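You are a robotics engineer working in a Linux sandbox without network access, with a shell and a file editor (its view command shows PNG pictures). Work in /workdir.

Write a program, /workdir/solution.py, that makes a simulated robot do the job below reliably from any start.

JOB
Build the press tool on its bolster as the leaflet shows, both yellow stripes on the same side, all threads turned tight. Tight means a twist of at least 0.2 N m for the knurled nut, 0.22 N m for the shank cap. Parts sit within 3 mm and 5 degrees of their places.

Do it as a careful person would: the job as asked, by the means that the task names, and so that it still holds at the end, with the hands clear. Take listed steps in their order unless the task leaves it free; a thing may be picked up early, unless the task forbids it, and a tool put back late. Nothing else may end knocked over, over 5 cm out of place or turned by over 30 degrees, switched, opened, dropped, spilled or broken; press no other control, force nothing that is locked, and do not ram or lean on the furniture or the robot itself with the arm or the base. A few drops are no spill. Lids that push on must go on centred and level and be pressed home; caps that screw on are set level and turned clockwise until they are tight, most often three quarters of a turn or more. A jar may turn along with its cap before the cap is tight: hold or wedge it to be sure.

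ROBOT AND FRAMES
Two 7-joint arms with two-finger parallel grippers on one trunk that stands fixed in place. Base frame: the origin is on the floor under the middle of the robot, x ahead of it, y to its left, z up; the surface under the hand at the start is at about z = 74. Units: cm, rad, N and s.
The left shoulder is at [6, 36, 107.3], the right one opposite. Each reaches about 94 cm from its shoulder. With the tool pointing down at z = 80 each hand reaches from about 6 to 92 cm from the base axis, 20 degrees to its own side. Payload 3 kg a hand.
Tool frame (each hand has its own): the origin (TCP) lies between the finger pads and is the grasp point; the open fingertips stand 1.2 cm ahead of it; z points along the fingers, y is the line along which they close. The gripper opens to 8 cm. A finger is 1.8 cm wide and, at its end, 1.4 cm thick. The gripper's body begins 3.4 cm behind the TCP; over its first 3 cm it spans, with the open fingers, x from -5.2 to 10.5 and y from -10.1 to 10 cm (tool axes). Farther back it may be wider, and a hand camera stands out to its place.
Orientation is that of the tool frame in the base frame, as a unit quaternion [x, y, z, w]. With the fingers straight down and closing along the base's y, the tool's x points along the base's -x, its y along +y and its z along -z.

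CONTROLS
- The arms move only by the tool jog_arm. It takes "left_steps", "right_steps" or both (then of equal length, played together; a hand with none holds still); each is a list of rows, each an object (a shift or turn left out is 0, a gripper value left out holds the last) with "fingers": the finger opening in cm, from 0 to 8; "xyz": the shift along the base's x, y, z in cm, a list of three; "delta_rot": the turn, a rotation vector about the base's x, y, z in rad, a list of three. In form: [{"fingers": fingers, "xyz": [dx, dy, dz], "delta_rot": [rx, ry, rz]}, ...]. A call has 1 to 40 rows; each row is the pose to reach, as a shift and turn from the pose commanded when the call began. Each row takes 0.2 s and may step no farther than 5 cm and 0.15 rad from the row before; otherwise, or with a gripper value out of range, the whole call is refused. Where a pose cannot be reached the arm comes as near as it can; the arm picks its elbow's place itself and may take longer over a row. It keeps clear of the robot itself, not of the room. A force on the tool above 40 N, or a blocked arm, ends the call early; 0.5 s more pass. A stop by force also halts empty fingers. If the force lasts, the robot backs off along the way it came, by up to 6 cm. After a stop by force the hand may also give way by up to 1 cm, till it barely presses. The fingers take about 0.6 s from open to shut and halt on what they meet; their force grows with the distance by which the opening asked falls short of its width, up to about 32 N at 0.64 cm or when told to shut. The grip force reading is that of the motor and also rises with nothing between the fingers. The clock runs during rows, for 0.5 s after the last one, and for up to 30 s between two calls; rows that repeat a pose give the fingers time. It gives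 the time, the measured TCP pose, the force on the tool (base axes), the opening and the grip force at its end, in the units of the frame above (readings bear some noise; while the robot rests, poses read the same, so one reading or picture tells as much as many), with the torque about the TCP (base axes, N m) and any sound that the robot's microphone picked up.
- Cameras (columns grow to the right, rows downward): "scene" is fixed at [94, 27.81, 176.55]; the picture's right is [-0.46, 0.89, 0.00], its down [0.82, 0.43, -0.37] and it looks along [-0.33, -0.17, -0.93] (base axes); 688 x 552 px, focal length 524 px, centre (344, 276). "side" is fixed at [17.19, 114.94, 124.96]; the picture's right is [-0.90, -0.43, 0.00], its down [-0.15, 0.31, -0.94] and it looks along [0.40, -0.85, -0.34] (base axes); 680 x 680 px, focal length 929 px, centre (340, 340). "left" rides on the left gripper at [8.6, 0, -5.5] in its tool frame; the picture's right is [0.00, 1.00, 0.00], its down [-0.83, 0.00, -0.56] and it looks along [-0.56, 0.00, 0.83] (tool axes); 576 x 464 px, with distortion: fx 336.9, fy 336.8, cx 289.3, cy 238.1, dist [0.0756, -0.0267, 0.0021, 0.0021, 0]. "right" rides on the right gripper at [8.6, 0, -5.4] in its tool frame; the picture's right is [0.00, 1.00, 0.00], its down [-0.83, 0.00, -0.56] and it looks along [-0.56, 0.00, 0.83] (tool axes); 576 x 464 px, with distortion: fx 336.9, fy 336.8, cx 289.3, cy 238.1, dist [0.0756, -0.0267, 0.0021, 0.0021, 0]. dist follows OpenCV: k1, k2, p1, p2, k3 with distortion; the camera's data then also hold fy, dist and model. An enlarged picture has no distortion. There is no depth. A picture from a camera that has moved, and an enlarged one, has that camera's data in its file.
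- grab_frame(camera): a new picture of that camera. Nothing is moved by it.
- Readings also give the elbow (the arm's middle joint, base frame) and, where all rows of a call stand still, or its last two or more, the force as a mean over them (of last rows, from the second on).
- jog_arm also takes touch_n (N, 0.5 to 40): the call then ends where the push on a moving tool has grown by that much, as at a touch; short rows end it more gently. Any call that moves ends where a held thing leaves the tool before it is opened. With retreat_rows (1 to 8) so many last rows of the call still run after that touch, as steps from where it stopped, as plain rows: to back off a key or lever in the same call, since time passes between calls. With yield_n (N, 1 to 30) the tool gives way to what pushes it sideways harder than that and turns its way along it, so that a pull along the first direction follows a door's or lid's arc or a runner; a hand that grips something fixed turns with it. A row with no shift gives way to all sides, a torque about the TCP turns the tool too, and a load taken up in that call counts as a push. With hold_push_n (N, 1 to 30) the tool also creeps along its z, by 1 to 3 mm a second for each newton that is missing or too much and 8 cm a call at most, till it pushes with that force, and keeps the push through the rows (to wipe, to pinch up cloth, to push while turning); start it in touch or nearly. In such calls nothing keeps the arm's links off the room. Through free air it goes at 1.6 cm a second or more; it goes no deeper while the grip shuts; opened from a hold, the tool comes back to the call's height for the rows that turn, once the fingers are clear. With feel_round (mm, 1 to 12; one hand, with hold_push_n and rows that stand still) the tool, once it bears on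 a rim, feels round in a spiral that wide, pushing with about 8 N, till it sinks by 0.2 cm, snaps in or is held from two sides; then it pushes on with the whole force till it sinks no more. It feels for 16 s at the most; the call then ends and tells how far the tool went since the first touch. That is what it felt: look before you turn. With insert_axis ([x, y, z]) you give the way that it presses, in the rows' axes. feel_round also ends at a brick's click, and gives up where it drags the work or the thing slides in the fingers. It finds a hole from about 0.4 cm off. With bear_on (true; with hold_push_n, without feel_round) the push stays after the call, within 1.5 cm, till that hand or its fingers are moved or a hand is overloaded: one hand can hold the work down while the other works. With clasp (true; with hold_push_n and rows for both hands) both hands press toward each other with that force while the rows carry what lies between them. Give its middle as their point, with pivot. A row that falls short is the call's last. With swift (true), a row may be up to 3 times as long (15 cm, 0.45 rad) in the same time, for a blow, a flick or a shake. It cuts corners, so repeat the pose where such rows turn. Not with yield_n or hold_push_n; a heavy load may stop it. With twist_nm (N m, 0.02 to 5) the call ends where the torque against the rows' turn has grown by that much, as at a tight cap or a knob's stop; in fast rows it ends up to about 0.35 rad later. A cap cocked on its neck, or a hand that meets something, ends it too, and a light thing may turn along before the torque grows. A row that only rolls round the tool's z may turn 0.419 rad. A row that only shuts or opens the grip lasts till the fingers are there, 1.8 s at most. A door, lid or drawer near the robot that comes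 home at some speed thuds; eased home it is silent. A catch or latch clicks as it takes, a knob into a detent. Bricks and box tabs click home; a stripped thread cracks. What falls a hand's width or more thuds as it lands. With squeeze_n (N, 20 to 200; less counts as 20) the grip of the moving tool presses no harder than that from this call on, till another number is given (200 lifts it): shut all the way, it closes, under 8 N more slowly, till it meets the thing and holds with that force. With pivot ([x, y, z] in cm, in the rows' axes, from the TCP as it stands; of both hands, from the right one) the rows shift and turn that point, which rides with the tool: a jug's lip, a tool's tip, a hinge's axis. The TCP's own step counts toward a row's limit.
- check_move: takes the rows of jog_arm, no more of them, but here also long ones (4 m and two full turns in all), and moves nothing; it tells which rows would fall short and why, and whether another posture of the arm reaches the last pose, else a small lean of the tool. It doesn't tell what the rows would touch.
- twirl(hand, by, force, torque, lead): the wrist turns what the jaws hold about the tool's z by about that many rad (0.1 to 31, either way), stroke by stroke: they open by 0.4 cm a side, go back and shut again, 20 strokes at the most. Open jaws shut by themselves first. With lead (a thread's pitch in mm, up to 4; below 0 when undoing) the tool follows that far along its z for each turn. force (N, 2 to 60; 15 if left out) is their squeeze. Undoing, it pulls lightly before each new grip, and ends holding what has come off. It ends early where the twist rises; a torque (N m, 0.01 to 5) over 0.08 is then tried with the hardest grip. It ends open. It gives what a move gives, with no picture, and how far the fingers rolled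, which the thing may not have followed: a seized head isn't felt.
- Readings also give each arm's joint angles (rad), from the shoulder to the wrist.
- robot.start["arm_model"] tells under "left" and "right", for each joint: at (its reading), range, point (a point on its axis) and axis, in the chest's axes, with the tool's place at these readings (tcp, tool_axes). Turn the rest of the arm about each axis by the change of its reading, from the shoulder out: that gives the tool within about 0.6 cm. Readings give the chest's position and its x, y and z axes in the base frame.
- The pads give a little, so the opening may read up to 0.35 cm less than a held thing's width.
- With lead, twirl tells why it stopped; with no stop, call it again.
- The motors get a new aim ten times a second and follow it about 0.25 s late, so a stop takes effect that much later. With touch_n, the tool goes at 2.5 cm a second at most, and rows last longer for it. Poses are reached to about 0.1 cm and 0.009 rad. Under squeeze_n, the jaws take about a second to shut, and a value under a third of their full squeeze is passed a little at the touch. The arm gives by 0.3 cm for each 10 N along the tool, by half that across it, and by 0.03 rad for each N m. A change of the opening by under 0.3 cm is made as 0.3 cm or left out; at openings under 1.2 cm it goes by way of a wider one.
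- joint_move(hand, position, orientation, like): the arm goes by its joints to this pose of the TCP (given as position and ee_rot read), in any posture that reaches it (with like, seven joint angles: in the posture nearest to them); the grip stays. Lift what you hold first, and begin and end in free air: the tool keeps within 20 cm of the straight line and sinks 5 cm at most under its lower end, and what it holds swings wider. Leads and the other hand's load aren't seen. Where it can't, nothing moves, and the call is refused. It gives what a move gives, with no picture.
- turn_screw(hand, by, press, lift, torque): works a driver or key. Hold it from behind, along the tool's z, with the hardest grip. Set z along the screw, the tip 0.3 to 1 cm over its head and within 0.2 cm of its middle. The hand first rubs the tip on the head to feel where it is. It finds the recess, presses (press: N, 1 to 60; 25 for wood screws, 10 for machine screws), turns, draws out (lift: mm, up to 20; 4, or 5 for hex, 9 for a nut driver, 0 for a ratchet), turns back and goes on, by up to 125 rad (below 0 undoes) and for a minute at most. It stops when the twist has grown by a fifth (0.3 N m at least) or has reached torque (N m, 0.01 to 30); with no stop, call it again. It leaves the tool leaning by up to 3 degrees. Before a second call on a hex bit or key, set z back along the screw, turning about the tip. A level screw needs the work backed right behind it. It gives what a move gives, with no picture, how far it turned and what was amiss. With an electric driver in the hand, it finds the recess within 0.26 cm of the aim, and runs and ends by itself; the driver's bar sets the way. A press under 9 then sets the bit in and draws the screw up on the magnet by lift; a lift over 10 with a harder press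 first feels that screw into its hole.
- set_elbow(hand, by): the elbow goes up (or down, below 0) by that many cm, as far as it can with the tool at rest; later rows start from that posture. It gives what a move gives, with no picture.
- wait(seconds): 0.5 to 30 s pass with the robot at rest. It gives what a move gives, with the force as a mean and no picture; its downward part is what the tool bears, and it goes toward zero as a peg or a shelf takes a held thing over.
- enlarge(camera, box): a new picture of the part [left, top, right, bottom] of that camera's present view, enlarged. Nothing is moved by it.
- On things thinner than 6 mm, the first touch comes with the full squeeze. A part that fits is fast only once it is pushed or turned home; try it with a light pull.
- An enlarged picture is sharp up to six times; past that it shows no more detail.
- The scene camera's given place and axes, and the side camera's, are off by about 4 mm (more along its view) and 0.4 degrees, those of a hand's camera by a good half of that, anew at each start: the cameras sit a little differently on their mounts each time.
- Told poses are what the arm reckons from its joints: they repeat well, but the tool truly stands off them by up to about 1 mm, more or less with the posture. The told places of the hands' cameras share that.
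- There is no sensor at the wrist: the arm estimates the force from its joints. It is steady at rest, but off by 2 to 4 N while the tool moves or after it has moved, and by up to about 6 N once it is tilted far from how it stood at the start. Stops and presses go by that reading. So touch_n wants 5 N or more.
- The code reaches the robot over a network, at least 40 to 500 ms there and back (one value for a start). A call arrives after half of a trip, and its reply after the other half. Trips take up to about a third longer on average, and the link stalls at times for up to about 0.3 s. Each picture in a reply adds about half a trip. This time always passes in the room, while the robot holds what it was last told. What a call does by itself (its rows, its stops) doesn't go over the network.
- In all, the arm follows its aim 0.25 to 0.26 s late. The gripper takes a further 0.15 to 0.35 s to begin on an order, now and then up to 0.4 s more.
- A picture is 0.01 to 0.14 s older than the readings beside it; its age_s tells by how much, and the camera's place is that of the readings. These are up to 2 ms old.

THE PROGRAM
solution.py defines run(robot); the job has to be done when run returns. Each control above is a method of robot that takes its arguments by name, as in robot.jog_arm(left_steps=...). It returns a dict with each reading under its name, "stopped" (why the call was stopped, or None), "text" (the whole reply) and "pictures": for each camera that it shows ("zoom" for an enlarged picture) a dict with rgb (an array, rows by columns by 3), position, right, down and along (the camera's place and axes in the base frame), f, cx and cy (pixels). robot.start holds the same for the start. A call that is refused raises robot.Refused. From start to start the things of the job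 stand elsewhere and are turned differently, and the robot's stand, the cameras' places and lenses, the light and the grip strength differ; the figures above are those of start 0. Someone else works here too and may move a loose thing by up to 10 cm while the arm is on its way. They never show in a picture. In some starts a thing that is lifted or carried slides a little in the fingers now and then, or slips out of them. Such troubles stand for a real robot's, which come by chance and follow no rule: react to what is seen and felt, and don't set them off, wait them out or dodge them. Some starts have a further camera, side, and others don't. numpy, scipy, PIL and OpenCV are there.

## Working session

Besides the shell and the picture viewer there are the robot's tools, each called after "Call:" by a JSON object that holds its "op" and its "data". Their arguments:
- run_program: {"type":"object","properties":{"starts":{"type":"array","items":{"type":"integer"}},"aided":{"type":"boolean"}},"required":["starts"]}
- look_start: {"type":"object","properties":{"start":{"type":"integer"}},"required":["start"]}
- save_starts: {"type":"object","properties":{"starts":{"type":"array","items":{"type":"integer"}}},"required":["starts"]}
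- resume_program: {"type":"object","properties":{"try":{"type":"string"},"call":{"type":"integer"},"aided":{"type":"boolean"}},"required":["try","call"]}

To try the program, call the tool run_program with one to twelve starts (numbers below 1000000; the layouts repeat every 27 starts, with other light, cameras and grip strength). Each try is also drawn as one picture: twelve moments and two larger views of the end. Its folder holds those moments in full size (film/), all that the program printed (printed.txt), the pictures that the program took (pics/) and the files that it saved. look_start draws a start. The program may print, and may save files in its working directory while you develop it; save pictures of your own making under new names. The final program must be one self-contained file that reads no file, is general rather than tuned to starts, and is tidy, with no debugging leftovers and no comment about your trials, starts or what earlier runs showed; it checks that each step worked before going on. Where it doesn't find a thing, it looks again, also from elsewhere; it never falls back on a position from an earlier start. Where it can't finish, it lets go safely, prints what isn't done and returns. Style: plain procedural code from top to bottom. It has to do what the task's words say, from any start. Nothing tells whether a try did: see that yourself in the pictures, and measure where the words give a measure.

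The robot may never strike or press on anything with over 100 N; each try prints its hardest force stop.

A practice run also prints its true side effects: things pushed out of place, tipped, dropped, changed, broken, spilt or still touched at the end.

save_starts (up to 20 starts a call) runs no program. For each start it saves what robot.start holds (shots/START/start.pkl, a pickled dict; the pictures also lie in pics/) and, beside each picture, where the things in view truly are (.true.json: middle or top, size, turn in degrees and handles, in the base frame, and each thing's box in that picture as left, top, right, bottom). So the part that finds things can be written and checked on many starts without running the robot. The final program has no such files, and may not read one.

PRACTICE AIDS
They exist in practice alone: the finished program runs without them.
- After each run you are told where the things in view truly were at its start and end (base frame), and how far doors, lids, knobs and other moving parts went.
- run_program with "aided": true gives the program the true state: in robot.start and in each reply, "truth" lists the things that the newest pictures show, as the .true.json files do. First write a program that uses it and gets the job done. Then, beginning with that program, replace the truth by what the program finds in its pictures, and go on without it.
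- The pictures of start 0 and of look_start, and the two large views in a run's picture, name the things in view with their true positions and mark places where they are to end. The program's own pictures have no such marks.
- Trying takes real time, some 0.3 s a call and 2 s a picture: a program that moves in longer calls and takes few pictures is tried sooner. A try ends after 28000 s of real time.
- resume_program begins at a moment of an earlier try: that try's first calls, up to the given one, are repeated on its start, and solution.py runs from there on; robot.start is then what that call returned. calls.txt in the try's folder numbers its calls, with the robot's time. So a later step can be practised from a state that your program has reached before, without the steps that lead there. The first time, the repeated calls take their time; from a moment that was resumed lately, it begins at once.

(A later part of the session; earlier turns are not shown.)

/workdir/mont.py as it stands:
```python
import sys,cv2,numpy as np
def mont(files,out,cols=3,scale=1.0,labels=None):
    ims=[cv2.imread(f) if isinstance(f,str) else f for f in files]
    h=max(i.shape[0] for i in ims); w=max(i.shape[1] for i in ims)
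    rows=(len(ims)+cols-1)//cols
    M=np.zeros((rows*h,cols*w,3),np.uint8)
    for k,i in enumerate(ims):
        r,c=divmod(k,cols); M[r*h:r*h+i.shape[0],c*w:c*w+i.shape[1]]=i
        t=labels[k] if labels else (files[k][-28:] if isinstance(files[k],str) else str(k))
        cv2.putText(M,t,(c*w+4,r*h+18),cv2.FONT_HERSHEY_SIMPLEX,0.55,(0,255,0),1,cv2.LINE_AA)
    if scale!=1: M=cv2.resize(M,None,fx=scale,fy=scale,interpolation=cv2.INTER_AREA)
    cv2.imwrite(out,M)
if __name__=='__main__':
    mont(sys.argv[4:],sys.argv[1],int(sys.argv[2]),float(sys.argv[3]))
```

```bash
cd /workdir; for s in 135 138 139 140 143 146 147 150 151 152 153; do echo "$s: $(grep -E 'seated (nut|cap)' runs/046_start$s/log.txt | sed -E 's/\[([0-9]+)\] seated ([a-z]+) .* d \[ *\S+ +\S+ +(\S+) .* q (\S+).*/\1:\2 \3 q\4;/' | tr '\n' ' ')"; done; grep -n -B6 -A6 -i "above 40\|40 N" runs/046_start153/log.txt | cut -c1-220 | head -40
```

```text
135: 66:nut -0.02 q0.84; 73:nut 0.03 q0.78; 122:cap 0.04 q0.87; 
138: 66:nut -0.04 q0.82; 73:nut -0.01 q0.81; 122:cap 0. q0.89; 
139: 66:nut -0.01 q0.84; 73:nut -0.01 q0.78; 125:cap 0. q0.89; 
140: 60:nut -0.01 q0.80; 67:nut -0.02 q0.80; 116:cap 0.08 q0.89; 
143: 71:nut -0.04 q0.80; 78:nut -0.01 q0.81; 127:cap 0.02 q0.90; 
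146: 72:nut -0.06 q0.81; 79:nut -0.08 q0.82; 128:cap -0.02 q0.90; 
147: 60:nut 0. q0.80; 67:nut -0.02 q0.80; 122:cap 0.04 q0.91; 
150: 69:nut -0.03 q0.79; 76:nut -0.05 q0.74; 128:cap 0.01 q0.89; 
151: 63:nut -0.02 q0.84; 70:nut -0.01 q0.77; 119:cap 0.01 q0.90; 
152: 63:nut -0. q0.83; 70:nut -0.01 q0.80; 131:cap 0.04 q0.90; 
153: 69:nut -0.06 q0.82; 76:nut -0.04 q0.81; 128:cap -0.04 q0.89; 
233-[38] sight bolster [ 79.84  10.05  74.08 -90.83] d [-0.    0.01  0.02  0.    0.    0.22] q 0.80 rt 932
234-== survey 16 things, height 74.13
235-==== step 5 guide t 420.2 call 319
236-[39] sight guide [ 67.41  43.08  74.1  -36.92] d [-0.22 -0.01 -0.04  0.    0.    0.21] q 0.84 rt 936
237-== take guide left tilt 0 cost 0.0 
238-[40] sight guide [ 67.4   43.06  74.05 -36.93] d [-0.01 -0.02 -0.05  0.    0.   -0.02] q 0.92 rt 943
239:gripped guide 0.11 l t 434.1 p [67.43, 43.13, 75.42] F [1.4, 0.1, 0.9] Tz -0.03 w 5.54 37.7 | stops so far: 1, the hardest at 40 N stopped in row 1 (left hand): the force on the tool passed its limit at 40 N (the rea
240-[41] sight bolster [ 79.76  10.05  74.06 -90.89] d [-0.07  0.   -0.02  0.    0.   -0.06] q 0.79 rt 955
241-[42] held guide [ 79.91  12.59  83.11 -90.38] d [ 0.   -0.16 -0.04 -6.61 -0.39  0.1 ] q 0.20 rt 957
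242-!!!! TROUBLE guide the guide is not seen in the fingers t 441.6 call 332
243-[43] held guide [ 67.72  42.89  76.53 -36.71] d [ 0.22 -0.15  0.15 -6.24 -9.01  0.38] q 0.11 rt 965
244-   line up [0.016 0.03  0.011 0.023]
245:down l t 454.0 p [67.38, 43.1, 75.43] F [2.4, 1.1, 3.1] Tz 0.07 w 5.54 35.6 | stops so far: 1, the hardest at 40 N
246-   push [67.38 43.1  75.43] [0.7 0.3 3.1] short 0.01
247-   leaflet [100.838  11.513  87.025] 0.74
248-   confirm bolster [79.8 10.1]  ['0.74', '0.47']
249-   confirm punch plate [ 83.3 -15.1]  ['0.81', '0.66']
250-   confirm rack [78.6 35.5]  ['0.71']
251-   confirm stripper [72.4 -7. ]  ['0.84', '0.36']
--
263-[44] sight bolster [ 79.86  10.05  74.09 -90.82] d [0.03 0.01 0.03 0.   0.   0.23] q 0.81 rt 1013
264-== survey 16 things, height 74.16
265-==== step 5 guide t 477.1 call 366
266-[45] sight guide [ 67.44  43.1   74.07 -36.96] d [-0.22 -0.05 -0.01  0.    0.    0.26] q 0.88 rt 1016
267-== take guide left tilt 0 cost 0.0 
268-[46] sight guide [ 67.45  43.09  74.05 -37.04] d [ 0.   -0.   -0.02  0.    0.   -0.07] q 0.93 rt 1023
269:gripped guide 0.08 l t 491.6 p [67.52, 43.09, 75.38] F [1.4, 1.0, 0.0] Tz 0.11 w 5.54 37.4 | stops so far: 1, the hardest at 40 N
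270-[47] sight bolster [ 79.75  10.04  74.09 -90.88] d [-0.11 -0.01 -0.    0.    0.   -0.06] q 0.76 rt 1042
271-[48] held guide [ 79.91  12.75  82.99 -90.99] d [ 0.01 -0.02 -0.11 -0.71  0.02 -0.22] q 0.86 rt 1046
272-   line up [-0.018 -0.017 -0.032 -0.016]
273:down l t 504.4 p [79.74, 12.65, 79.24] F [2.6, 1.6, 0.9] Tz 0.13 w 5.54 38.1 | stops so far: 1, the hardest at 40 N
274-   push [79.74 12.65 79.24] [1.5 0.  1.4] short -0.06
275-   over the seat -0.06
276-[49] sight bolster [ 79.74  10.05  74.04 -90.86] d [-0.01  0.01 -0.04  0.    0.    0.02] q 0.82 rt 1065
277-[50] seated guide [ 79.78  12.76  77.78 -90.81] d [-0.    0.   -0.06 -0.1  -0.03  0.06] q 0.86 rt 1066
278-==== step 6 guide t 507.8 call 386
279-[51] sight guide [55.69 19.93 74.12 29.2 ] d [-0.07 -0.1  -0.04  0.    0.    0.2 ] q 0.89 rt 1073
280-== take guide left tilt 0 cost 1.0 
281-[52] sight guide [55.64 19.94 74.06 29.32] d [-0.05  0.   -0.06  0.    0.    0.13] q 0.91 rt 1082
282:gripped guide 0.03 l t 525.4 p [55.63, 19.93, 75.35] F [1.3, 1.3, 0.1] Tz 0.09 w 5.54 37.7 | stops so far: 1, the hardest at 40 N
```

```bash
cd /workdir; grep -h "gripped guide 0.11" runs/046_start153/log.txt | cut -c90-500; for d in runs/02[89]* runs/042* runs/046*; do grep -B4 "left the tool" $d/log.txt | grep -E "gripped|TROUBLE" | sed -E 's/stopped in (row [0-9]+).* t ([0-9.]+) call ([0-9]+)/\1 t \2 call \3/; s/gripped ([a-z ]+) [0-9.]+ [lr] t ([0-9.]+).*/  g \2/' | tr '\n' ' ' | sed "s|^|$d|; s/!!!! TROUBLE//g"; grep -q "left the tool" $d/log.txt && echo; done
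```

```text
.7 | stops so far: 1, the hardest at 40 N stopped in row 1 (left hand): the force on the tool passed its limit at 40 N (the readings are from after the stop); the commanded pose is now the measured one
runs/028_start11  g 1237.6  thick punch row 6 t 1239.4 call 685   g 1418.0  cap row 7 t 1422.2 call 795 
runs/029_start89  g 280.6  die plate row 6 t 284.5 call 169 
runs/029_start98  g 1211.5  thick punch row 6 t 1213.2 call 629 
runs/042_start110  g 441.7  stripper row 4 t 446.5 call 332   g 529.1  nut row 6 t 531.1 call 388 
runs/042_start115  g 928.7  punch plate row 6 t 930.4 call 594   g 1020.3  thick punch row 5 t 1021.7 call 649   g 1123.2  cap row 9 t 1129.4 call 721 
runs/046_start137  g 151.6  dowel row 9 t 157.5 call 112 
runs/046_start139  g 225.1  die plate row 5 t 228.5 call 172   g 550.4  nut row 6 t 554.1 call 415   g 971.2  spring row 6 t 972.7 call 649 
runs/046_start147  g 952.4  pillar row 6 t 954.2 call 520   g 994.4  pillar row 3 t 997.9 call 551 
runs/046_start152  g 452.9  nut row 5 t 456.4 call 347   g 858.3  spring row 6 t 863.7 call 575 
runs/046_start153  g 389.2  guide row 6 t 391.3 call 293 
```

```bash
cd /workdir; head -50 runs/046_start143/log.txt | cut -c1-170; python3 mont.py v/a.jpg 3 0.7 runs/046_start153/n040.jpg runs/046_start153/n042.jpg runs/046_start153/n043.jpg runs/046_start153/n048.jpg runs/046_start143/n051.jpg runs/046_start143/n050.jpg
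```

```text
calibrated left [ 0.05  0.13 -0.21  0.22 -0.15  0.07] 0.93
calibrated right [ 0.01 -0.   -0.21  0.04  0.06 -0.27] 0.89
   leaflet [98.482 -6.04  86.88 ] 0.93
   confirm bolster [72.1 -3.3]  ['0.56', '0.41']
   confirm bolster [58.9 21.3]  ['0.12', '0.13']
   confirm punch plate [ 79.6 -35.2]  ['0.68', '0.55']
   confirm punch plate [71.8 -3.3]  ['0.15', '0.22']
   confirm rack [79.1 22.5]  ['0.65']
   confirm rack [ 59.2 -24. ]  ['0.35']
   confirm stripper [ 69.2 -48.5]  ['0.73', '0.37']
   confirm stripper [68.1 15.9]  ['0.56', '0.32']
   confirm die plate [68.2 15.8]  ['0.72', '0.33']
   confirm die plate [71.9 -3.3]  ['0.24', '0.23']
   confirm cap [ 64. -37.]  ['0.64']
   confirm cap [ 50.2 -15.2]  ['0.23']
   confirm spring [ 64.3 -18.3]  ['0.84']
   confirm spring [75.7 -8.9]  ['0.50']
   confirm spring [ 49.9 -15.4]  ['0.81']
   confirm pillar [80.5 32.8]  ['0.90']
   confirm pillar [80.  28.3]  ['0.91']
   confirm thick punch [78.1 13. ]  ['0.85']
   confirm guide [92.3 25.4]  ['0.68', '0.43']
   confirm guide [58.6 21.9]  ['0.75', '0.48']
   confirm guide [71.3 -3.6]  ['0.19', '0.17']
   confirm nut [ 57.  -15.3]  ['0.79']
   confirm nut [ 58.7 -10.4]  ['0.78']
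   confirm nut [54.1 27.1]  ['0.46']
   confirm large button [53.9 27.3]  ['0.76']
   confirm large button [68.2  2.6]  ['0.40']
   confirm dowel [79.5 24.1]  ['0.75']
   confirm dowel [79.  20.5]  ['0.85']
   confirm thin punch [78.6 16.9]  ['0.84']
   confirm small button [84.7  2.5]  ['0.76']
   confirm small button [71.9 -6.3]  ['0.33']
   confirm bolster [71.2 -3.3]  ['0.79', '0.51']
   confirm bolster [68.   9.5]  ['0.27', '0.27']
== survey 21 things, height 74.00
==== step 0 dowel t 94.6 call 60
[1] sight dowel [ 78.73  24.03  74.81 -96.97] d [-0.65  0.29  0.01  0.    0.   -0.  ] q 0.67 rt 394
== take dowel left tilt 0 cost 1.1 
[2] sight dowel [ 78.76  24.03  74.85 -96.97] d [ 0.04  0.    0.04  0.    0.   -0.  ] q 0.65 rt 400
gripped dowel 0.09 l t 117.3 p [78.84, 24.04, 78.81] F [-0.2, -0.6, 1.3] Tz -0.05 w 0.95 29.8 | 
[3] sight bolster [ 71.29  -3.22  74.08 -59.5 ] d [ 0.04  0.06  0.08  0.    0.   -0.03] q 0.84 rt 415
[4] held dowel [ 68.51  -1.82  78.45 -99.24] d [ 0.01 -0.   -0.03 -0.   -0.15  0.  ] q 0.63 rt 418
   line up [0.01  0.009 0.01  0.009]
down l t 129.4 p [68.63, -1.69, 80.03] F [-0.2, 0.5, -2.8] Tz -0.04 w 0.9 30.2 | stopped in row 4 (left hand): TOUCH
   push [68.63 -1.69 80.03] [ 0.8 -0.3 -3.4] short 1.19
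   push [68.64 -1.7  80.04] [-0.7  0.2  0. ] short 1.20
   push [68.63 -1.68 80.04] [-1.9  0.2  3.5] short 1.20
   push [68.63 -1.68 80.04] [-0.6  0.1  5.7] short 1.20
```

View /workdir/v/a.jpg

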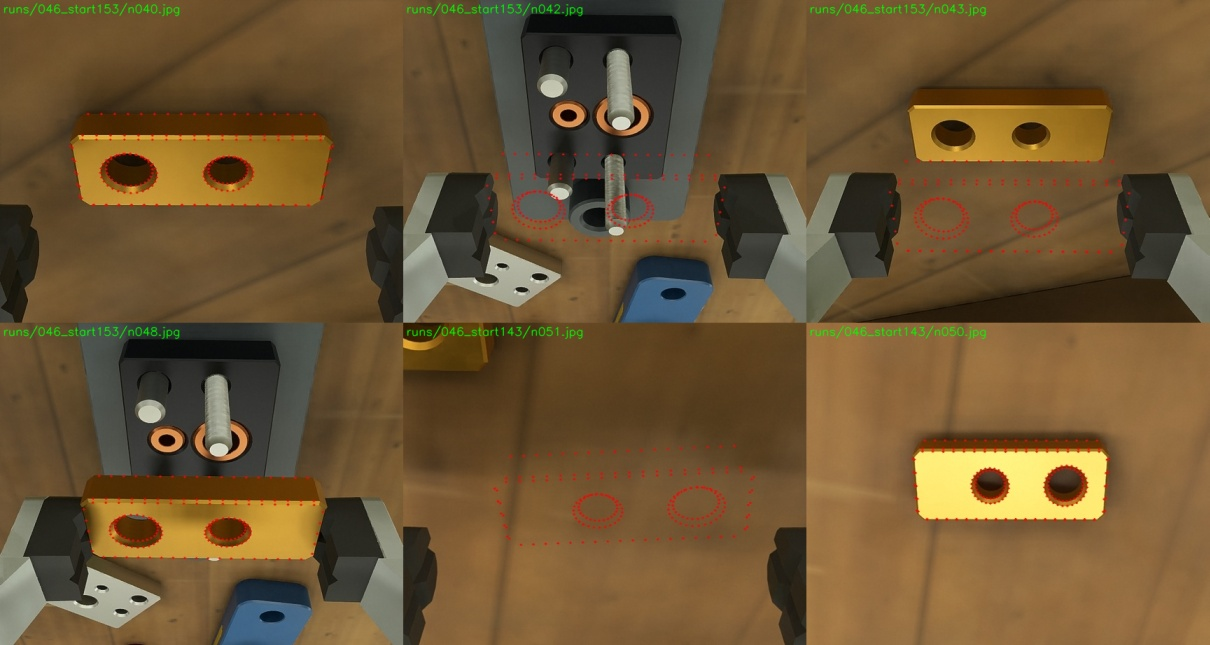

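```bash
cd /workdir; grep -n -B8 -A8 "passed its limit" runs/042_start115/log.txt | cut -c1-260 | head -40; sed -n '/TROUBLE/,/== survey/p' runs/046_start143/log.txt | cut -c1-150; sed -n 286,335p runs/046_start153/calls.txt | cut -c1-200; grep -h "confirm bolster" runs/04[26]*/log.txt | awk '{print $(NF-1),$NF}' | tr -d "[]'," | awk '$1>0.3||$2>0.3' | sort | tr '\n' ';'
```

```text
412-[93] seated spring [69.79 27.05 77.72 14.19] d [ 0.    0.   -0.13 -0.09  0.03  0.  ] q 0.82 rt 2350
413-==== step 14 punch plate t 904.5 call 582
414-[94] sight bolster [63.17 25.4  73.99 14.09] d [-0.03  0.01 -0.06  0.    0.   -0.1 ] q 0.71 rt 2356
415-[95] sight punch plate [  68.23    7.43   74.04 -150.5 ] d [-0.13 -0.29  0.05  0.    0.   -0.36] q 0.71 rt 2362
416-== take punch plate left tilt 0 cost 0.1 
417-[96] sight punch plate [  68.22    7.45   74.04 -150.58] d [-0.    0.02 -0.01  0.    0.   -0.07] q 0.77 rt 2369
418-gripped punch plate 0.13 l t 928.7 p [68.22, 7.55, 75.47] F [1.3, 1.1, 3.4] Tz 0.01 w 5.19 37.7 | 
419-!!!! TROUBLE punch plate stopped in row 6 (left hand): the held thing left the tool; the commanded pose is now the measured one t 930.4 call 594
420:!!!! TROUBLE punch plate stopped in row 7 (left hand): the force on the tool passed its limit at 40 N (the readings are from after the stop); the commanded pose is now the measured one t 935.4 call 597
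421-   leaflet [96.405 17.167 86.833] 0.83
422-   confirm bolster [63.2 25.4]  ['0.71', '0.53']
423-   confirm rack [80.6 31. ]  ['0.62']
424-   confirm cap [ 69.9 -24.4]  ['0.76']
425-   confirm thick punch [80.9 21. ]  ['0.85']
426-   confirm thin punch [80.8 25. ]  ['0.87']
427-   confirm punch plate [68.2  7.7]  ['0.85', '0.69']
428-   confirm punch plate [62.4 -2.3]  ['0.20', '0.20']
!!!! TROUBLE guide the guide is not where it was t 550.2 call 367
   leaflet [98.482 -6.04  86.88 ] 0.93
   confirm bolster [71.3 -3.2]  ['0.61', '0.36']
   confirm punch plate [ 79.5 -35.3]  ['0.68', '0.55']
   confirm rack [79.3 22.9]  ['0.64']
   confirm stripper [ 69.2 -48.5]  ['0.74', '0.38']
   confirm cap [ 63.9 -37.1]  ['0.64']
   confirm spring [ 64.3 -18.3]  ['0.84']
   confirm spring [ 49.9 -15.4]  ['0.80']
   confirm pillar [80.5 32.8]  ['0.90']
   confirm pillar [80.  28.3]  ['0.21']
   confirm pillar [80.5 32.4]  ['0.96']
   confirm pillar [54.  0.]  ['0.80']
   confirm thick punch [78.1 12.9]  ['0.85']
   confirm guide [58.1 13.9]  ['0.05', '0.05']
   confirm nut [ 57.  -15.3]  ['0.80']
   confirm nut [ 58.6 -10.4]  ['0.78']
   confirm thin punch [78.6 16.9]  ['0.85']
   confirm guide [64.7 10.4]  ['0.66', '0.42']
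   confirm guide [61.4  9.8]  ['0.30', '0.25']
[52] sight bolster [ 71.25  -3.36  73.94 -59.56] d [-0.87 -0.12 -0.13  0.    0.   -0.34] q 0.75 rt 1199
== survey 15 things, height 73.87
286 377.5 s jog_arm
287 377.6 s enlarge
288 380.0 s jog_arm
289 385.7 s jog_arm
290 385.9 s enlarge
291 387.7 s jog_arm
292 389.2 s jog_arm
293 391.3 s jog_arm
294 392.9 s wait
295 394.2 s jog_arm
296 396.0 s jog_arm
297 398.6 s jog_arm
298 398.8 s enlarge
299 399.0 s enlarge
300 399.2 s enlarge
301 399.4 s enlarge
302 402.0 s enlarge
303 403.0 s enlarge
304 403.8 s enlarge
305 404.3 s enlarge
306 404.9 s enlarge
307 405.2 s enlarge
308 405.5 s enlarge
309 405.8 s enlarge
310 406.1 s enlarge
311 406.4 s enlarge
312 406.7 s enlarge
313 407.1 s enlarge
314 407.4 s enlarge
315 407.7 s enlarge
316 415.4 s enlarge
317 416.0 s enlarge
318 420.2 s jog_arm
319 420.3 s enlarge
320 423.6 s jog_arm
321 423.8 s enlarge
322 425.5 s jog_arm
323 431.2 s jog_arm
324 431.3 s enlarge
325 432.9 s jog_arm
326 434.1 s jog_arm
327 435.9 s jog_arm
328 437.7 s jog_arm
329 440.1 s jog_arm
330 441.6 s jog_arm
331 441.7 s enlarge
332 442.6 s enlarge
333 444.8 s wait
334 446.2 s jog_arm
335 448.6 s jog_arm
0.56 0.41;0.61 0.36;0.67 0.44;0.68 0.44;0.69 0.43;0.69 0.44;0.69 0.46;0.69 0.51;0.69 0.63;0.70 0.54;0.70 0.55;0.71 0.45;0.71 0.53;0.72 0.45;0.72 0.48;0.72 0.50;0.72 0.65;0.73 0.45;0.73 0.50;0.73 0.50;0.73 0.52;0.73 0.54;0.74 0.47;0.74 0.47;0.74 0.47;0.74 0.47;0.74 0.48;0.74 0.48;0.74 0.51;0.74 0.52;0.74 0.53;0.74 0.57;0.75 0.50;0.75 0.51;0.75 0.51;0.75 0.53;0.76 0.49;0.76 0.51;0.76 0.52;0.76 0.53;0.76 0.54;0.77 0.48;0.77 0.52;0.77 0.52;0.77 0.52;0.78 0.51;0.78 0.53;0.78 0.53;0.78 0.54;0.79 0.50;0.79 0.51;0.79 0.52;0.79 0.53;0.79 0.53;0.79 0.54;0.81 0.53;0.81 0.60;0.82 0.51;0.82 0.53;
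```

```bash
cd /workdir; for s in 137 143 135 152; do echo "== $s"; awk '/== tighten/{print; next} /^spin/{a[n++]=$0} /seated (nut|cap)/{for(i=(n>6?n-6:0);i<n;i++) print a[i]; print "   total spins", n; n=0}' runs/046_start$s/log.txt | sed -E 's/ p \[[^]]*\]//; s/stops so far[^|]*//' | cut -c1-170; done
```

```text
== 137
== 143
== tighten nut right tilt 0 stroke 3.0
spin -2.97 of -2.97 r t 793.6 F [-0.2, 1.1, -0.8] Tz -0.08 w 3.62 0.0 | 
spin 2.29 of 2.97 r t 796.6 F [-2.2, -1.4, 0.6] Tz -0.04 w 2.42 29.8 | stopped in row 10 (right hand): the torque grew by the amount asked; the commanded pose is now the 
spin 0.41 of 2.97 r t 804.2 F [-1.2, 1.3, 0.4] Tz 0.15 w 2.45 30.0 | stopped in row 4 (right hand): the torque grew by the amount asked; the commanded pose is now the mea
spin 1.20 of 1.20 r t 809.2 F [0.4, 2.8, 1.2] Tz 0.03 w 2.42 29.5 | 
spin -1.20 of -1.20 r t 811.3 F [-0.1, 2.0, -0.6] Tz -0.08 w 3.6 0.1 | 
spin 0.15 of 2.97 r t 812.9 F [-0.9, 1.4, 0.3] Tz 0.09 w 2.4 30.2 | stopped in row 3 (right hand): the torque grew by the amount asked; the commanded pose is now the meas
   total spins 29
== tighten nut right tilt 0 stroke 3.0
spin -2.98 of -2.97 r t 940.5 F [-0.5, 1.1, 0.6] Tz -0.06 w 3.62 0.1 | 
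spin 2.21 of 2.97 r t 943.7 F [-1.1, -0.1, 0.5] Tz -0.15 w 2.45 29.9 | stopped in row 9 (right hand): the torque grew by the amount asked; the commanded pose is now the m
spin 0.72 of 2.97 r t 951.0 F [0.2, 0.6, 0.5] Tz -0.17 w 2.42 29.8 | stopped in row 4 (right hand): the torque grew by the amount asked; the commanded pose is now the mea
spin 1.21 of 1.20 r t 956.4 F [1.4, 2.1, -0.1] Tz 0.16 w 2.42 29.9 | 
spin -1.21 of -1.20 r t 958.5 F [-0.2, 0.1, -0.5] Tz -0.01 w 3.62 0.2 | 
spin 0.16 of 2.97 r t 960.1 F [0.3, -0.6, 0.4] Tz 0.03 w 2.42 30.1 | stopped in row 3 (right hand): the torque grew by the amount asked; the commanded pose is now the mea
   total spins 29
== tighten cap right tilt 0 stroke 3.0
spin -2.98 of -2.97 r t 1334.1 F [-0.5, 1.4, -0.3] Tz -0.17 w 3.67 0.1 | 
spin 1.14 of 2.97 r t 1336.9 F [0.3, 0.8, 0.3] Tz -0.13 w 2.48 30.0 | stopped in row 5 (right hand): the torque grew by the amount asked; the commanded pose is now the me
spin 0.22 of 2.97 r t 1342.5 F [-1.1, 1.0, -0.2] Tz 0.04 w 2.45 29.8 | stopped in row 4 (right hand): the torque grew by the amount asked; the commanded pose is now the m
spin 1.20 of 1.20 r t 1347.0 F [0.7, 0.3, 0.0] Tz 0.11 w 2.45 30.1 | 
spin -1.20 of -1.20 r t 1349.1 F [0.3, 0.7, 0.3] Tz 0.02 w 3.65 0.1 | 
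spin 0.14 of 2.97 r t 1350.8 F [0.3, 2.6, -0.5] Tz -0.19 w 2.48 30.2 | stopped in row 3 (right hand): the torque grew by the amount asked; the commanded pose is now the m
   total spins 17
== 135
== tighten nut left tilt 0 stroke 3.0
spin 2.97 of 2.97 l t 771.1 F [0.5, 0.1, 2.0] Tz -0.1 w 2.44 31.8 | 
spin -2.97 of -2.97 l t 774.2 F [-0.2, 2.0, 0.1] Tz -0.11 w 3.64 0.0 | 
spin 0.21 of 2.97 l t 776.0 F [-0.5, 1.8, 0.3] Tz -0.08 w 2.42 31.6 | stopped in row 3 (left hand): the torque grew by the amount asked; the commanded pose is now the mea
spin 1.20 of 1.20 l t 780.6 F [2.8, 2.6, 1.2] Tz 0.03 w 2.43 32.1 | 
spin -1.20 of -1.20 l t 782.6 F [0.8, 0.7, 1.8] Tz -0.1 w 3.61 0.1 | 
spin 0.19 of 2.97 l t 784.4 F [-0.1, 0.9, 0.5] Tz 0.0 w 2.41 32.1 | stopped in row 3 (left hand): the torque grew by the amount asked; the commanded pose is now the measu
   total spins 30
== tighten nut right tilt 0 stroke 3.0
spin -2.97 of -2.97 r t 924.5 F [-1.8, -0.1, -2.1] Tz -0.07 w 3.68 0.1 | 
spin 2.14 of 2.97 r t 927.3 F [-0.8, 2.2, -0.8] Tz 0.0 w 2.43 32.2 | stopped in row 9 (right hand): the torque grew by the amount asked; the commanded pose is now the mea
spin 0.16 of 2.97 r t 935.2 F [-2.4, -2.8, 0.2] Tz 0.04 w 2.41 32.7 | stopped in row 3 (right hand): the torque grew by the amount asked; the commanded pose is now the me
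spin 1.19 of 1.20 r t 939.9 F [-4.0, -1.0, -2.4] Tz 0.0 w 2.42 31.9 | 
spin -1.20 of -1.20 r t 942.0 F [-1.7, -1.9, -1.6] Tz 0.09 w 3.61 0.0 | 
spin 0.09 of 2.97 r t 943.7 F [-1.6, -0.6, -1.2] Tz 0.07 w 2.42 31.6 | stopped in row 3 (right hand): the torque grew by the amount asked; the commanded pose is now the m
   total spins 29
== tighten cap left tilt 0 stroke 3.0
spin -2.98 of -2.97 l t 1311.2 F [0.6, -0.8, 1.6] Tz 0.01 w 3.71 0.0 | 
spin 1.25 of 2.97 l t 1313.5 F [0.3, 0.6, 2.6] Tz -0.03 w 2.5 32.0 | stopped in row 7 (left hand): the torque grew by the amount asked; the commanded pose is now the meas
spin 0.35 of 2.97 l t 1319.3 F [-0.9, 1.6, 2.8] Tz -0.28 w 2.46 31.9 | stopped in row 4 (left hand): the torque grew by the amount asked; the commanded pose is now the me
spin 1.19 of 1.20 l t 1324.2 F [1.3, 2.0, 2.1] Tz 0.26 w 2.48 31.9 | 
spin -1.20 of -1.20 l t 1326.4 F [0.1, 1.2, 0.8] Tz -0.03 w 3.68 0.1 | 
spin 0.24 of 2.97 l t 1328.2 F [-0.7, 1.4, 2.2] Tz -0.16 w 2.47 31.7 | stopped in row 4 (left hand): the torque grew by the amount asked; the commanded pose is now the me
   total spins 17
== 152
== tighten nut right tilt 0 stroke 3.0
spin -2.98 of -2.97 r t 604.9 F [1.3, 1.9, 2.7] Tz 0.23 w 3.63 0.2 | 
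spin 2.34 of 2.97 r t 607.7 F [-0.2, -0.9, 2.3] Tz 0.34 w 2.39 44.9 | stopped in row 10 (right hand): the torque grew by the amount asked; the commanded pose is now the m
spin 0.16 of 2.97 r t 614.6 F [-0.1, -0.5, 1.1] Tz 0.13 w 2.42 45.4 | stopped in row 3 (right hand): the torque grew by the amount asked; the commanded pose is now the me
spin 1.20 of 1.20 r t 618.6 F [-0.8, -1.4, 6.3] Tz 0.4 w 2.39 45.3 | 
spin -1.20 of -1.20 r t 620.5 F [1.0, -0.3, 2.1] Tz 0.19 w 3.68 0.0 | 
spin 0.16 of 2.97 r t 622.1 F [-1.4, -0.2, 2.6] Tz 0.03 w 2.42 44.7 | stopped in row 3 (right hand): the torque grew by the amount asked; the commanded pose is now the me
   total spins 29
== tighten nut right tilt 0 stroke 3.0
spin -2.98 of -2.97 r t 748.8 F [-1.7, 0.0, 3.0] Tz 0.06 w 3.63 0.1 | 
spin 2.07 of 2.97 r t 752.3 F [-1.4, -1.4, 2.5] Tz 0.15 w 2.39 45.2 | stopped in row 9 (right hand): the torque grew by the amount asked; the commanded pose is now the me
spin 0.27 of 2.97 r t 758.8 F [0.3, -1.5, 2.0] Tz 0.03 w 2.42 44.6 | stopped in row 4 (right hand): the torque grew by the amount asked; the commanded pose is now the mea
spin 1.19 of 1.20 r t 763.7 F [0.6, -0.1, 2.6] Tz 0.34 w 2.42 44.9 | 
spin -1.19 of -1.20 r t 765.7 F [0.7, 0.0, 1.0] Tz 0.03 w 3.61 0.0 | 
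spin 0.07 of 2.97 r t 767.1 F [-0.3, 0.9, 1.7] Tz 0.03 w 2.39 45.1 | stopped in row 3 (right hand): the torque grew by the amount asked; the commanded pose is now the mea
   total spins 29
== tighten cap right tilt 0 stroke 3.0
spin -2.98 of -2.97 r t 1225.7 F [-0.8, 1.2, 2.4] Tz 0.01 w 3.7 0.0 | 
spin 1.17 of 2.97 r t 1228.2 F [-0.1, -0.4, 3.3] Tz 0.06 w 2.46 45.5 | stopped in row 6 (right hand): the torque grew by the amount asked; the commanded pose is now the m
spin 0.13 of 2.97 r t 1233.3 F [-0.4, 2.4, 1.1] Tz -0.07 w 2.48 45.1 | stopped in row 3 (right hand): the torque grew by the amount asked; the commanded pose is now the m
spin 1.19 of 1.20 r t 1237.5 F [0.4, -1.7, 1.2] Tz 0.53 w 2.46 44.9 | 
spin -1.20 of -1.20 r t 1239.4 F [0.3, 0.7, 0.5] Tz 0.11 w 3.68 0.0 | 
spin 0.08 of 2.97 r t 1240.9 F [0.4, 2.1, 0.8] Tz -0.3 w 2.44 45.0 | stopped in row 3 (right hand): the torque grew by the amount asked; the commanded pose is now the mea
   total spins 17
```

```bash
cd /workdir; for d in runs/02[89]* runs/042* runs/046*; do for h in l r; do grep -m1 -E "^gripped .* $h t " $d/log.txt | sed -E 's/.* w [0-9.]+ ([0-9.]+) .*/\1/' | tr '\n' ' '; done; echo -n "(${d##*start}); "; done; echo; for s in 042_start110; do echo "== $s"; awk '/== tighten/{print; next} /^spin/{a[n++]=$0} /seated (nut|cap)/{for(i=(n>7?n-7:0);i<n;i++) print a[i]; print "   total spins", n; n=0}' runs/$s/log.txt | sed -E 's/ p \[[^]]*\]//; s/stops so far[^|]*//' | cut -c1-150; done
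```

```text
32.4 (0); 29.6 30.2 (11); 32.0 (17); 28.9 29.0 (3); 23.9 24.3 (4); 43.9 43.4 (8); 31.9 32.5 (0); 24.4 25.0 (84); 28.1 (89); 43.1 42.7 (95); 30.3 30.0 (96); 35.1 34.5 (97); 21.5 22.4 (98); 27.2 27.1 (99); 33.1 32.7 (109); 25.9 25.8 (110); 24.9 24.9 (114); 38.0 38.2 (115); 33.3 (116); 44.3 43.5 (117); 35.6 35.9 (118); 25.1 25.5 (120); 32.5 33.4 (121); 28.0 27.6 (122); 34.4 34.6 (126); 44.0 44.1 (127); 31.8 31.7 (135); 36.2 (137); 21.3 21.0 (138); 42.5 43.1 (139); 27.9 28.1 (140); 29.8 30.4 (143); 21.3 21.2 (146); 44.3 43.9 (147); 33.6 33.9 (150); 34.5 35.0 (151); 44.8 45.1 (152); 37.8 38.1 (153); 
== 042_start110
== tighten nut right tilt 0 stroke 3.0
spin 1.20 of 1.20 r t 693.2 F [0.7, -2.9, 1.0] Tz 0.03 w 2.44 26.1 | 
spin -1.21 of -1.20 r t 695.2 F [1.7, -2.1, -0.4] Tz -0.04 w 3.63 0.0 | 
spin 1.28 of 2.97 r t 697.8 F [0.2, -2.2, -1.2] Tz -0.18 w 2.43 25.9 | stopped in row 6 (right hand): the torque grew by the amount asked; the command
spin 0.21 of 2.97 r t 703.2 F [1.8, -3.6, -1.5] Tz 0.01 w 2.43 25.7 | stopped in row 3 (right hand): the torque grew by the amount asked; the commande
spin 1.20 of 1.20 r t 707.2 F [0.3, -0.5, 0.2] Tz 0.18 w 2.44 25.7 | 
spin -1.20 of -1.20 r t 709.2 F [2.3, -0.3, -0.6] Tz -0.12 w 3.63 0.1 | 
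spin 0.19 of 2.97 r t 710.7 F [2.6, -2.6, -2.9] Tz -0.12 w 2.42 26.0 | stopped in row 3 (right hand): the torque grew by the amount asked; the command
   total spins 34
== tighten nut right tilt 0 stroke 3.0
spin 2.35 of 2.97 r t 848.1 F [-2.2, 0.1, 0.4] Tz 0.02 w 2.41 26.3 | stopped in row 10 (right hand): the torque grew by the amount asked; the commande
spin 2.03 of 2.97 r t 856.2 F [-0.7, -0.9, 0.6] Tz -0.08 w 2.41 26.1 | stopped in row 9 (right hand): the torque grew by the amount asked; the command
spin 1.83 of 2.97 r t 864.1 F [0.1, -0.7, -0.5] Tz -0.22 w 2.44 25.9 | stopped in row 8 (right hand): the torque grew by the amount asked; the command
spin 0.26 of 2.97 r t 870.3 F [0.8, -0.2, 0.3] Tz -0.33 w 2.44 25.8 | stopped in row 3 (right hand): the torque grew by the amount asked; the commande
spin 1.20 of 1.20 r t 874.3 F [-0.3, 0.6, 0.9] Tz 0.08 w 2.45 25.5 | 
spin -1.21 of -1.20 r t 876.2 F [1.5, -1.7, -0.2] Tz -0.24 w 3.64 0.1 | 
spin 0.14 of 2.97 r t 877.8 F [1.4, 1.2, -0.4] Tz -0.02 w 2.41 25.6 | stopped in row 3 (right hand): the torque grew by the amount asked; the commande
   total spins 30
   total spins 0
   total spins 0
== tighten nut right tilt 0 stroke 3.0
spin 0.18 of 2.97 r t 989.9 F [1.2, 1.6, 0.1] Tz -0.18 w 2.42 25.9 | stopped in row 3 (right hand): the torque grew by the amount asked; the commanded
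spin 1.20 of 1.20 r t 993.8 F [-1.1, -1.1, -1.7] Tz -0.06 w 2.45 26.1 | 
spin -1.20 of -1.20 r t 995.8 F [1.0, -2.8, -0.7] Tz -0.17 w 3.64 0.1 | 
spin 0.22 of 2.97 r t 997.4 F [-0.8, -0.8, -0.4] Tz -0.01 w 2.42 26.7 | stopped in row 3 (right hand): the torque grew by the amount asked; the comman
   total spins 4
== tighten cap right tilt 0 stroke 3.0
spin 2.98 of 2.97 r t 1361.4 F [0.5, -0.7, 1.9] Tz -0.07 w 2.48 26.1 | 
spin -2.98 of -2.97 r t 1364.4 F [0.5, 0.7, -0.8] Tz -0.08 w 3.68 0.1 | 
spin 1.66 of 2.97 r t 1366.9 F [0.9, -1.2, -0.9] Tz -0.09 w 2.45 26.0 | stopped in row 8 (right hand): the torque grew by the amount asked; the comman
spin 0.31 of 2.97 r t 1372.7 F [0.5, -0.6, -0.9] Tz 0.06 w 2.5 26.3 | stopped in row 4 (right hand): the torque grew by the amount asked; the commande
spin 1.19 of 1.20 r t 1377.0 F [-1.7, -4.2, 3.4] Tz 0.27 w 2.48 25.6 | 
spin -1.20 of -1.20 r t 1379.4 F [1.5, -1.5, -0.1] Tz -0.23 w 3.68 0.1 | 
spin 0.07 of 2.97 r t 1380.9 F [2.4, -0.2, 0.4] Tz 0.02 w 2.48 26.1 | stopped in row 3 (right hand): the torque grew by the amount asked; the commande
   total spins 16
```

```bash
cd /workdir; for s in 046_start138 046_start146; do echo "== $s"; awk '/== tighten/{print; next} /^spin/{a[n++]=$0} /seated (nut|cap)/{for(i=(n>9?n-9:0);i<n;i++) print a[i]; print "   total spins", n; n=0}' runs/$s/log.txt | sed -E 's/ p \[[^]]*\]//; s/stops so far[^|]*//' | cut -c1-110; done; ls runs | grep -E "^02[23]"; tail -30 runs/023*/printed.txt | cut -c1-200
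```

```text
== 046_start138
== tighten nut right tilt 0 stroke 3.0
spin 2.98 of 2.97 r t 731.0 F [2.7, 0.7, 1.9] Tz 0.3 w 2.44 20.7 | 
spin -2.98 of -2.97 r t 734.4 F [0.5, -0.6, 1.4] Tz 0.06 w 3.63 0.0 | 
spin 2.98 of 2.97 r t 738.2 F [1.9, 0.1, 3.4] Tz 0.21 w 2.45 20.3 | 
spin -2.98 of -2.97 r t 741.4 F [0.0, 0.1, 1.4] Tz 0.07 w 3.65 0.0 | 
spin 1.74 of 2.97 r t 744.1 F [-0.2, -1.5, 3.3] Tz 0.38 w 2.44 20.6 | stopped in row 8 (right hand): the torqu
spin 0.13 of 2.97 r t 750.2 F [-4.2, 0.8, 2.7] Tz 0.18 w 2.42 20.4 | stopped in row 3 (right hand): the torque
spin 1.20 of 1.20 r t 753.9 F [0.9, -0.7, 2.3] Tz 0.15 w 2.44 21.6 | 
spin -1.21 of -1.20 r t 755.9 F [-0.3, 0.2, 2.0] Tz 0.0 w 3.64 0.1 | 
spin 0.18 of 2.97 r t 757.5 F [-0.6, 1.3, 0.9] Tz -0.02 w 2.44 21.5 | stopped in row 3 (right hand): the torqu
   total spins 31
== tighten nut right tilt 12 stroke 1.7
spin -1.75 of -1.75 r t 988.8 F [0.2, -0.3, 1.4] Tz 0.09 w 3.63 0.1 | 
spin 1.75 of 1.75 r t 993.4 F [-0.2, -3.3, 2.6] Tz 0.01 w 2.44 20.9 | 
spin -1.75 of -1.75 r t 997.5 F [0.2, -0.2, 1.9] Tz 0.09 w 3.64 0.0 | 
spin 1.74 of 1.75 r t 1002.5 F [-0.5, -3.0, 3.4] Tz 0.29 w 2.44 20.7 | 
spin -1.74 of -1.75 r t 1007.5 F [-0.9, 0.3, 1.1] Tz 0.1 w 3.63 0.1 | 
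spin 0.17 of 1.75 r t 1009.2 F [0.9, 0.2, 1.9] Tz -0.05 w 2.44 21.1 | stopped in row 4 (right hand): the torqu
spin 1.21 of 1.20 r t 1014.5 F [2.3, -1.3, 1.8] Tz 0.09 w 2.42 20.9 | 
spin -1.20 of -1.20 r t 1017.7 F [0.3, -0.4, 1.1] Tz 0.0 w 3.63 0.1 | 
spin 0.20 of 1.75 r t 1019.5 F [-0.4, -0.5, 2.1] Tz 0.18 w 2.42 20.6 | stopped in row 4 (right hand): the torq
   total spins 49
== tighten cap right tilt 0 stroke 3.0
spin 2.97 of 2.97 r t 1353.4 F [0.6, -1.2, 5.0] Tz 0.01 w 2.51 20.5 | 
spin -2.98 of -2.97 r t 1356.4 F [0.0, -0.4, 1.4] Tz 0.09 w 3.7 0.0 | 
spin 1.63 of 2.97 r t 1358.8 F [2.3, -1.4, 1.7] Tz 0.05 w 2.49 21.1 | stopped in row 8 (right hand): the torqu
spin 2.97 of 2.97 r t 1367.8 F [-0.1, 0.4, 6.9] Tz 0.29 w 2.51 20.6 | 
spin -2.97 of -2.97 r t 1371.0 F [1.2, 0.0, 1.2] Tz 0.09 w 3.7 0.0 | 
spin 0.10 of 2.97 r t 1372.5 F [0.5, -0.2, 1.9] Tz -0.03 w 2.48 20.9 | stopped in row 3 (right hand): the torq
spin 1.19 of 1.20 r t 1376.5 F [-0.2, 0.0, 1.2] Tz 0.29 w 2.46 20.8 | 
spin -1.20 of -1.20 r t 1378.5 F [-0.2, -0.6, 1.5] Tz 0.08 w 3.65 0.1 | 
spin 0.14 of 2.97 r t 1380.0 F [-0.5, 0.0, 2.4] Tz 0.08 w 2.48 21.0 | stopped in row 3 (right hand): the torqu
   total spins 19
== 046_start146
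== tighten nut right tilt 0 stroke 3.0
spin 0.12 of 2.97 r t 845.0 F [-2.9, -0.5, 0.7] Tz -0.38 w 2.46 21.3 | stopped in row 3 (right hand): the torq
spin 1.20 of 1.20 r t 849.1 F [0.8, -0.4, 0.4] Tz -0.07 w 2.44 21.2 | 
spin -1.21 of -1.20 r t 851.1 F [0.1, -0.9, 1.0] Tz -0.26 w 3.62 0.1 | 
spin 1.02 of 2.97 r t 853.6 F [1.2, -0.2, 1.5] Tz -0.24 w 2.44 21.3 | stopped in row 6 (right hand): the torqu
spin 0.93 of 2.97 r t 859.4 F [0.7, -1.7, -0.6] Tz -0.33 w 2.44 20.7 | stopped in row 5 (right hand): the torq
spin 0.05 of 2.97 r t 864.5 F [-1.2, -0.9, 0.8] Tz -0.35 w 2.44 20.7 | stopped in row 2 (right hand): the torq
spin 1.19 of 1.20 r t 868.8 F [-1.9, -2.3, 1.1] Tz -0.11 w 2.44 21.1 | 
spin -1.20 of -1.20 r t 870.8 F [-0.3, -1.1, 0.0] Tz -0.47 w 3.62 0.0 | 
spin 0.05 of 2.97 r t 872.3 F [-0.5, -0.3, 2.1] Tz -0.25 w 2.44 20.8 | stopped in row 3 (right hand): the torq
   total spins 35
== tighten nut right tilt 0 stroke 3.0
spin 0.69 of 2.97 r t 1008.7 F [0.4, 0.1, -0.1] Tz -0.29 w 2.44 21.2 | stopped in row 4 (right hand): the torq
spin 1.21 of 1.20 r t 1013.7 F [2.9, -2.0, 0.1] Tz -0.18 w 2.44 21.3 | 
spin -1.21 of -1.20 r t 1015.5 F [0.3, -0.5, -0.2] Tz -0.2 w 3.62 0.0 | 
spin 2.98 of 2.97 r t 1018.5 F [-3.5, -1.6, -0.5] Tz -0.42 w 2.44 21.3 | 
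spin -2.97 of -2.97 r t 1021.8 F [0.7, 0.5, 1.1] Tz -0.33 w 3.62 0.1 | 
spin 0.07 of 2.97 r t 1023.3 F [-1.0, 1.4, 0.2] Tz -0.4 w 2.44 20.7 | stopped in row 3 (right hand): the torqu
spin 1.20 of 1.20 r t 1027.4 F [1.3, -1.5, 0.0] Tz -0.11 w 2.41 21.4 | 
spin -1.20 of -1.20 r t 1029.2 F [0.6, -1.2, 0.0] Tz -0.28 w 3.6 0.0 | 
spin 0.10 of 2.97 r t 1031.0 F [-0.8, 0.4, 0.3] Tz -0.37 w 2.41 21.0 | stopped in row 3 (right hand): the torq
   total spins 34
== tighten cap right tilt 0 stroke 3.0
spin -2.97 of -2.97 r t 1383.9 F [0.5, -1.0, 0.9] Tz -0.31 w 3.71 0.1 | 
spin 2.97 of 2.97 r t 1388.1 F [-0.8, -1.9, 2.6] Tz -0.43 w 2.46 20.9 | 
spin -2.97 of -2.97 r t 1390.9 F [-0.6, -0.7, -0.3] Tz -0.12 w 3.65 0.0 | 
spin 2.97 of 2.97 r t 1394.0 F [-0.5, -3.4, 1.8] Tz 0.08 w 2.46 21.0 | 
spin -2.97 of -2.97 r t 1397.0 F [0.2, -1.9, 0.8] Tz -0.26 w 3.65 0.1 | 
spin 0.23 of 2.97 r t 1398.8 F [-2.0, -2.2, 0.5] Tz -0.42 w 2.44 21.0 | stopped in row 4 (right hand): the tor
spin 1.20 of 1.20 r t 1403.1 F [4.2, 2.1, 0.2] Tz 0.07 w 2.46 20.6 | 
spin -1.20 of -1.20 r t 1405.5 F [1.8, -0.4, -0.6] Tz -0.29 w 3.68 0.2 | 
spin 0.08 of 2.97 r t 1407.1 F [0.6, -1.0, 0.3] Tz -0.19 w 2.46 20.9 | stopped in row 3 (right hand): the torq
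   total spins 16
022_start5
023_start5
roll -1.20/4 {} yaw 59.3 Tz -0.02 2.44 32.3  [-88.0, 126.0]
{'force': 60, 'torque': 1.0} t 821.7 ['fingers rolled: 3.002', 'strokes: 3'] [-88.0, 64.0]
roll -1.20/4 {} yaw 59.5 Tz 0.08 2.44 31.7  [-88.0, 126.0]
roll 1.20/8 {'twist_nm': 0.2} yaw -64.8 Tz -0.03 2.41 32.1 stopped in row 8 (right hand): the torque grew by the amount [-88.0, 77.0]
roll 1.20/8 {'twist_nm': 0.3} yaw -22.1 Tz -0.07 2.41 32.2 stopped in row 3 (right hand): the torque grew by the amount [-88.0, 71.0]
roll 1.20/8 {'twist_nm': 0.4} yaw -17.0 Tz -0.3 2.41 31.9 stopped in row 3 (right hand): the torque grew by the amount [-88.0, 66.0]
roll 1.20/8 {'twist_nm': 0.5} yaw -77.2 Tz -0.01 2.44 32.0  [-88.0, 65.0]
roll 1.60/4 {} yaw 259.5 Tz 0.05 2.41 31.4  [-88.0, 64.0]
Traceback (most recent call last):
  File "solution.py", line 906, in run
    roll(h,1.6,4); home(h,g); roll(h,1.6,16); home(h,g); roll(h,1.6,40); set_fingers(h,4)
                   ~~~~^^^^^
  File "solution.py", line 897, in home
    def home(h,g): set_fingers(h,3.6); move(h,g); set_fingers(h,0)
                                       ~~~~^^^^^
  File "solution.py", line 461, in move
    stopped = order("jog_arm", **{f"{hand}_steps": rows}, **options)["stopped"]
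              ~~~~~^^^^^^^^^^^^^^^^^^^^^^^^^^^^^^^^^^^^^^^^^^^^^^^^^
  File "solution.py", line 390, in order
    reply = getattr(rig.robot, control)(**arguments)
Refused: row 1 steps farther than a row can; nothing moved
```

```bash
cd /workdir; grep -n "truth" e*.py dev.py ex.py 2>/dev/null | head; tail -22 runs/046_start138/calls.txt; tail -8 runs/046_start138/log.txt | cut -c1-200; grep -n "step 17" runs/046_start138/log.txt; grep -rn "truth" runs/023_start5/solution.py 2>/dev/null | head -3; ls runs/023_start5
```

```text
e2.py:3:def from_truth(things):
e2.py:9:    T=[(NAME[t['name']],level(*t['centre'][:2],t['foot_top_z'][0],np.radians(t['yaw']))) for t in order('grab_frame',camera='scene')['truth']]
e3.py:8:    T=[(NAME[t['name']],np.r_[t['centre'][:2],t['foot_top_z'][0]]) for t in robot.start['truth']+order('grab_frame',camera='scene')['truth']]
e5.py:16:            t=[x for x in order('grab_frame',camera='scene').get('truth',[]) if kind.split()[0] in x['name'] and kind.split()[-1] in x['name']]
ex.py:15:    if 'truth' in r: S['truth']=r['truth']
ex.py:41:def truth(name,k=0,src=None):
ex.py:42:    t=[t for t in (src or S['robot'].start['truth']) if t['name']==name][k]
dev.py:21:def saved_truth(s):
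ex.py:15:    if 'truth' in r: S['truth']=r['truth']
ex.py:41:def truth(name,k=0,src=None):
799 1358.8 s jog_arm
800 1360.0 s jog_arm
801 1363.2 s jog_arm
802 1367.8 s jog_arm
803 1371.0 s jog_arm
804 1372.5 s jog_arm
805 1373.7 s jog_arm
806 1374.5 s jog_arm
807 1376.5 s jog_arm
808 1378.5 s jog_arm
809 1380.0 s jog_arm
810 1381.2 s jog_arm
811 1382.2 s jog_arm
812 1383.8 s jog_arm
813 1383.8 s enlarge
814 1384.9 s enlarge
815 1386.6 s wait
816 1387.8 s jog_arm
817 1388.6 s joint_move
818 1389.6 s jog_arm
819 1394.6 s jog_arm
820 1396.0 s jog_arm
spin 2.97 of 2.97 r t 1367.8 p [77.41, -4.81, 89.28] F [-0.1, 0.4, 6.9] Tz 0.29 w 2.51 20.6 | 
spin -2.97 of -2.97 r t 1371.0 p [77.38, -4.91, 89.12] F [1.2, 0.0, 1.2] Tz 0.09 w 3.7 0.0 | 
spin 0.10 of 2.97 r t 1372.5 p [77.32, -4.81, 89.13] F [0.5, -0.2, 1.9] Tz -0.03 w 2.48 20.9 | stopped in row 3 (right hand): the torque grew by the amount asked; the commanded pose is now the measure
spin 1.19 of 1.20 r t 1376.5 p [77.45, -4.73, 89.06] F [-0.2, 0.0, 1.2] Tz 0.29 w 2.46 20.8 | 
spin -1.20 of -1.20 r t 1378.5 p [77.43, -4.78, 89.02] F [-0.2, -0.6, 1.5] Tz 0.08 w 3.65 0.1 | 
spin 0.14 of 2.97 r t 1380.0 p [77.44, -4.83, 89.03] F [-0.5, 0.0, 2.4] Tz 0.08 w 2.48 21.0 | stopped in row 3 (right hand): the torque grew by the amount asked; the commanded pose is now the measured
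[121] sight bolster [77.43 -4.77 74.    4.4 ] d [0.03 0.02 0.01 0.   0.   1.43] q 0.78 rt 3839
[122] seated cap [77.42 -4.78 84.5   4.4 ] d [-0.   -0.01  0.    0.55 -0.16  0.  ] q 0.89 rt 3841
494:==== step 17 cap t 1263.8 call 751
840:    pickle.dump(dict(what=what,kind=kind,pose=pose,before=before,q=support,view=d,things=[(t.kind,t.pose,t.done) for t in bench.things],readings={k:v for k,v in rig.readings.items() if k not in('pictures','truth')}),open('n%03d.pkl'%_N[0],'wb'))
845:def from_truth(things):
851:    T=[(NAME[t['name']],level(*t['centre'][:2],t['foot_top_z'][0],np.radians(t['yaw']))) for t in order('grab_frame',camera='scene')['truth']]
calls.txt
film.png
printed.txt
solution.py
```

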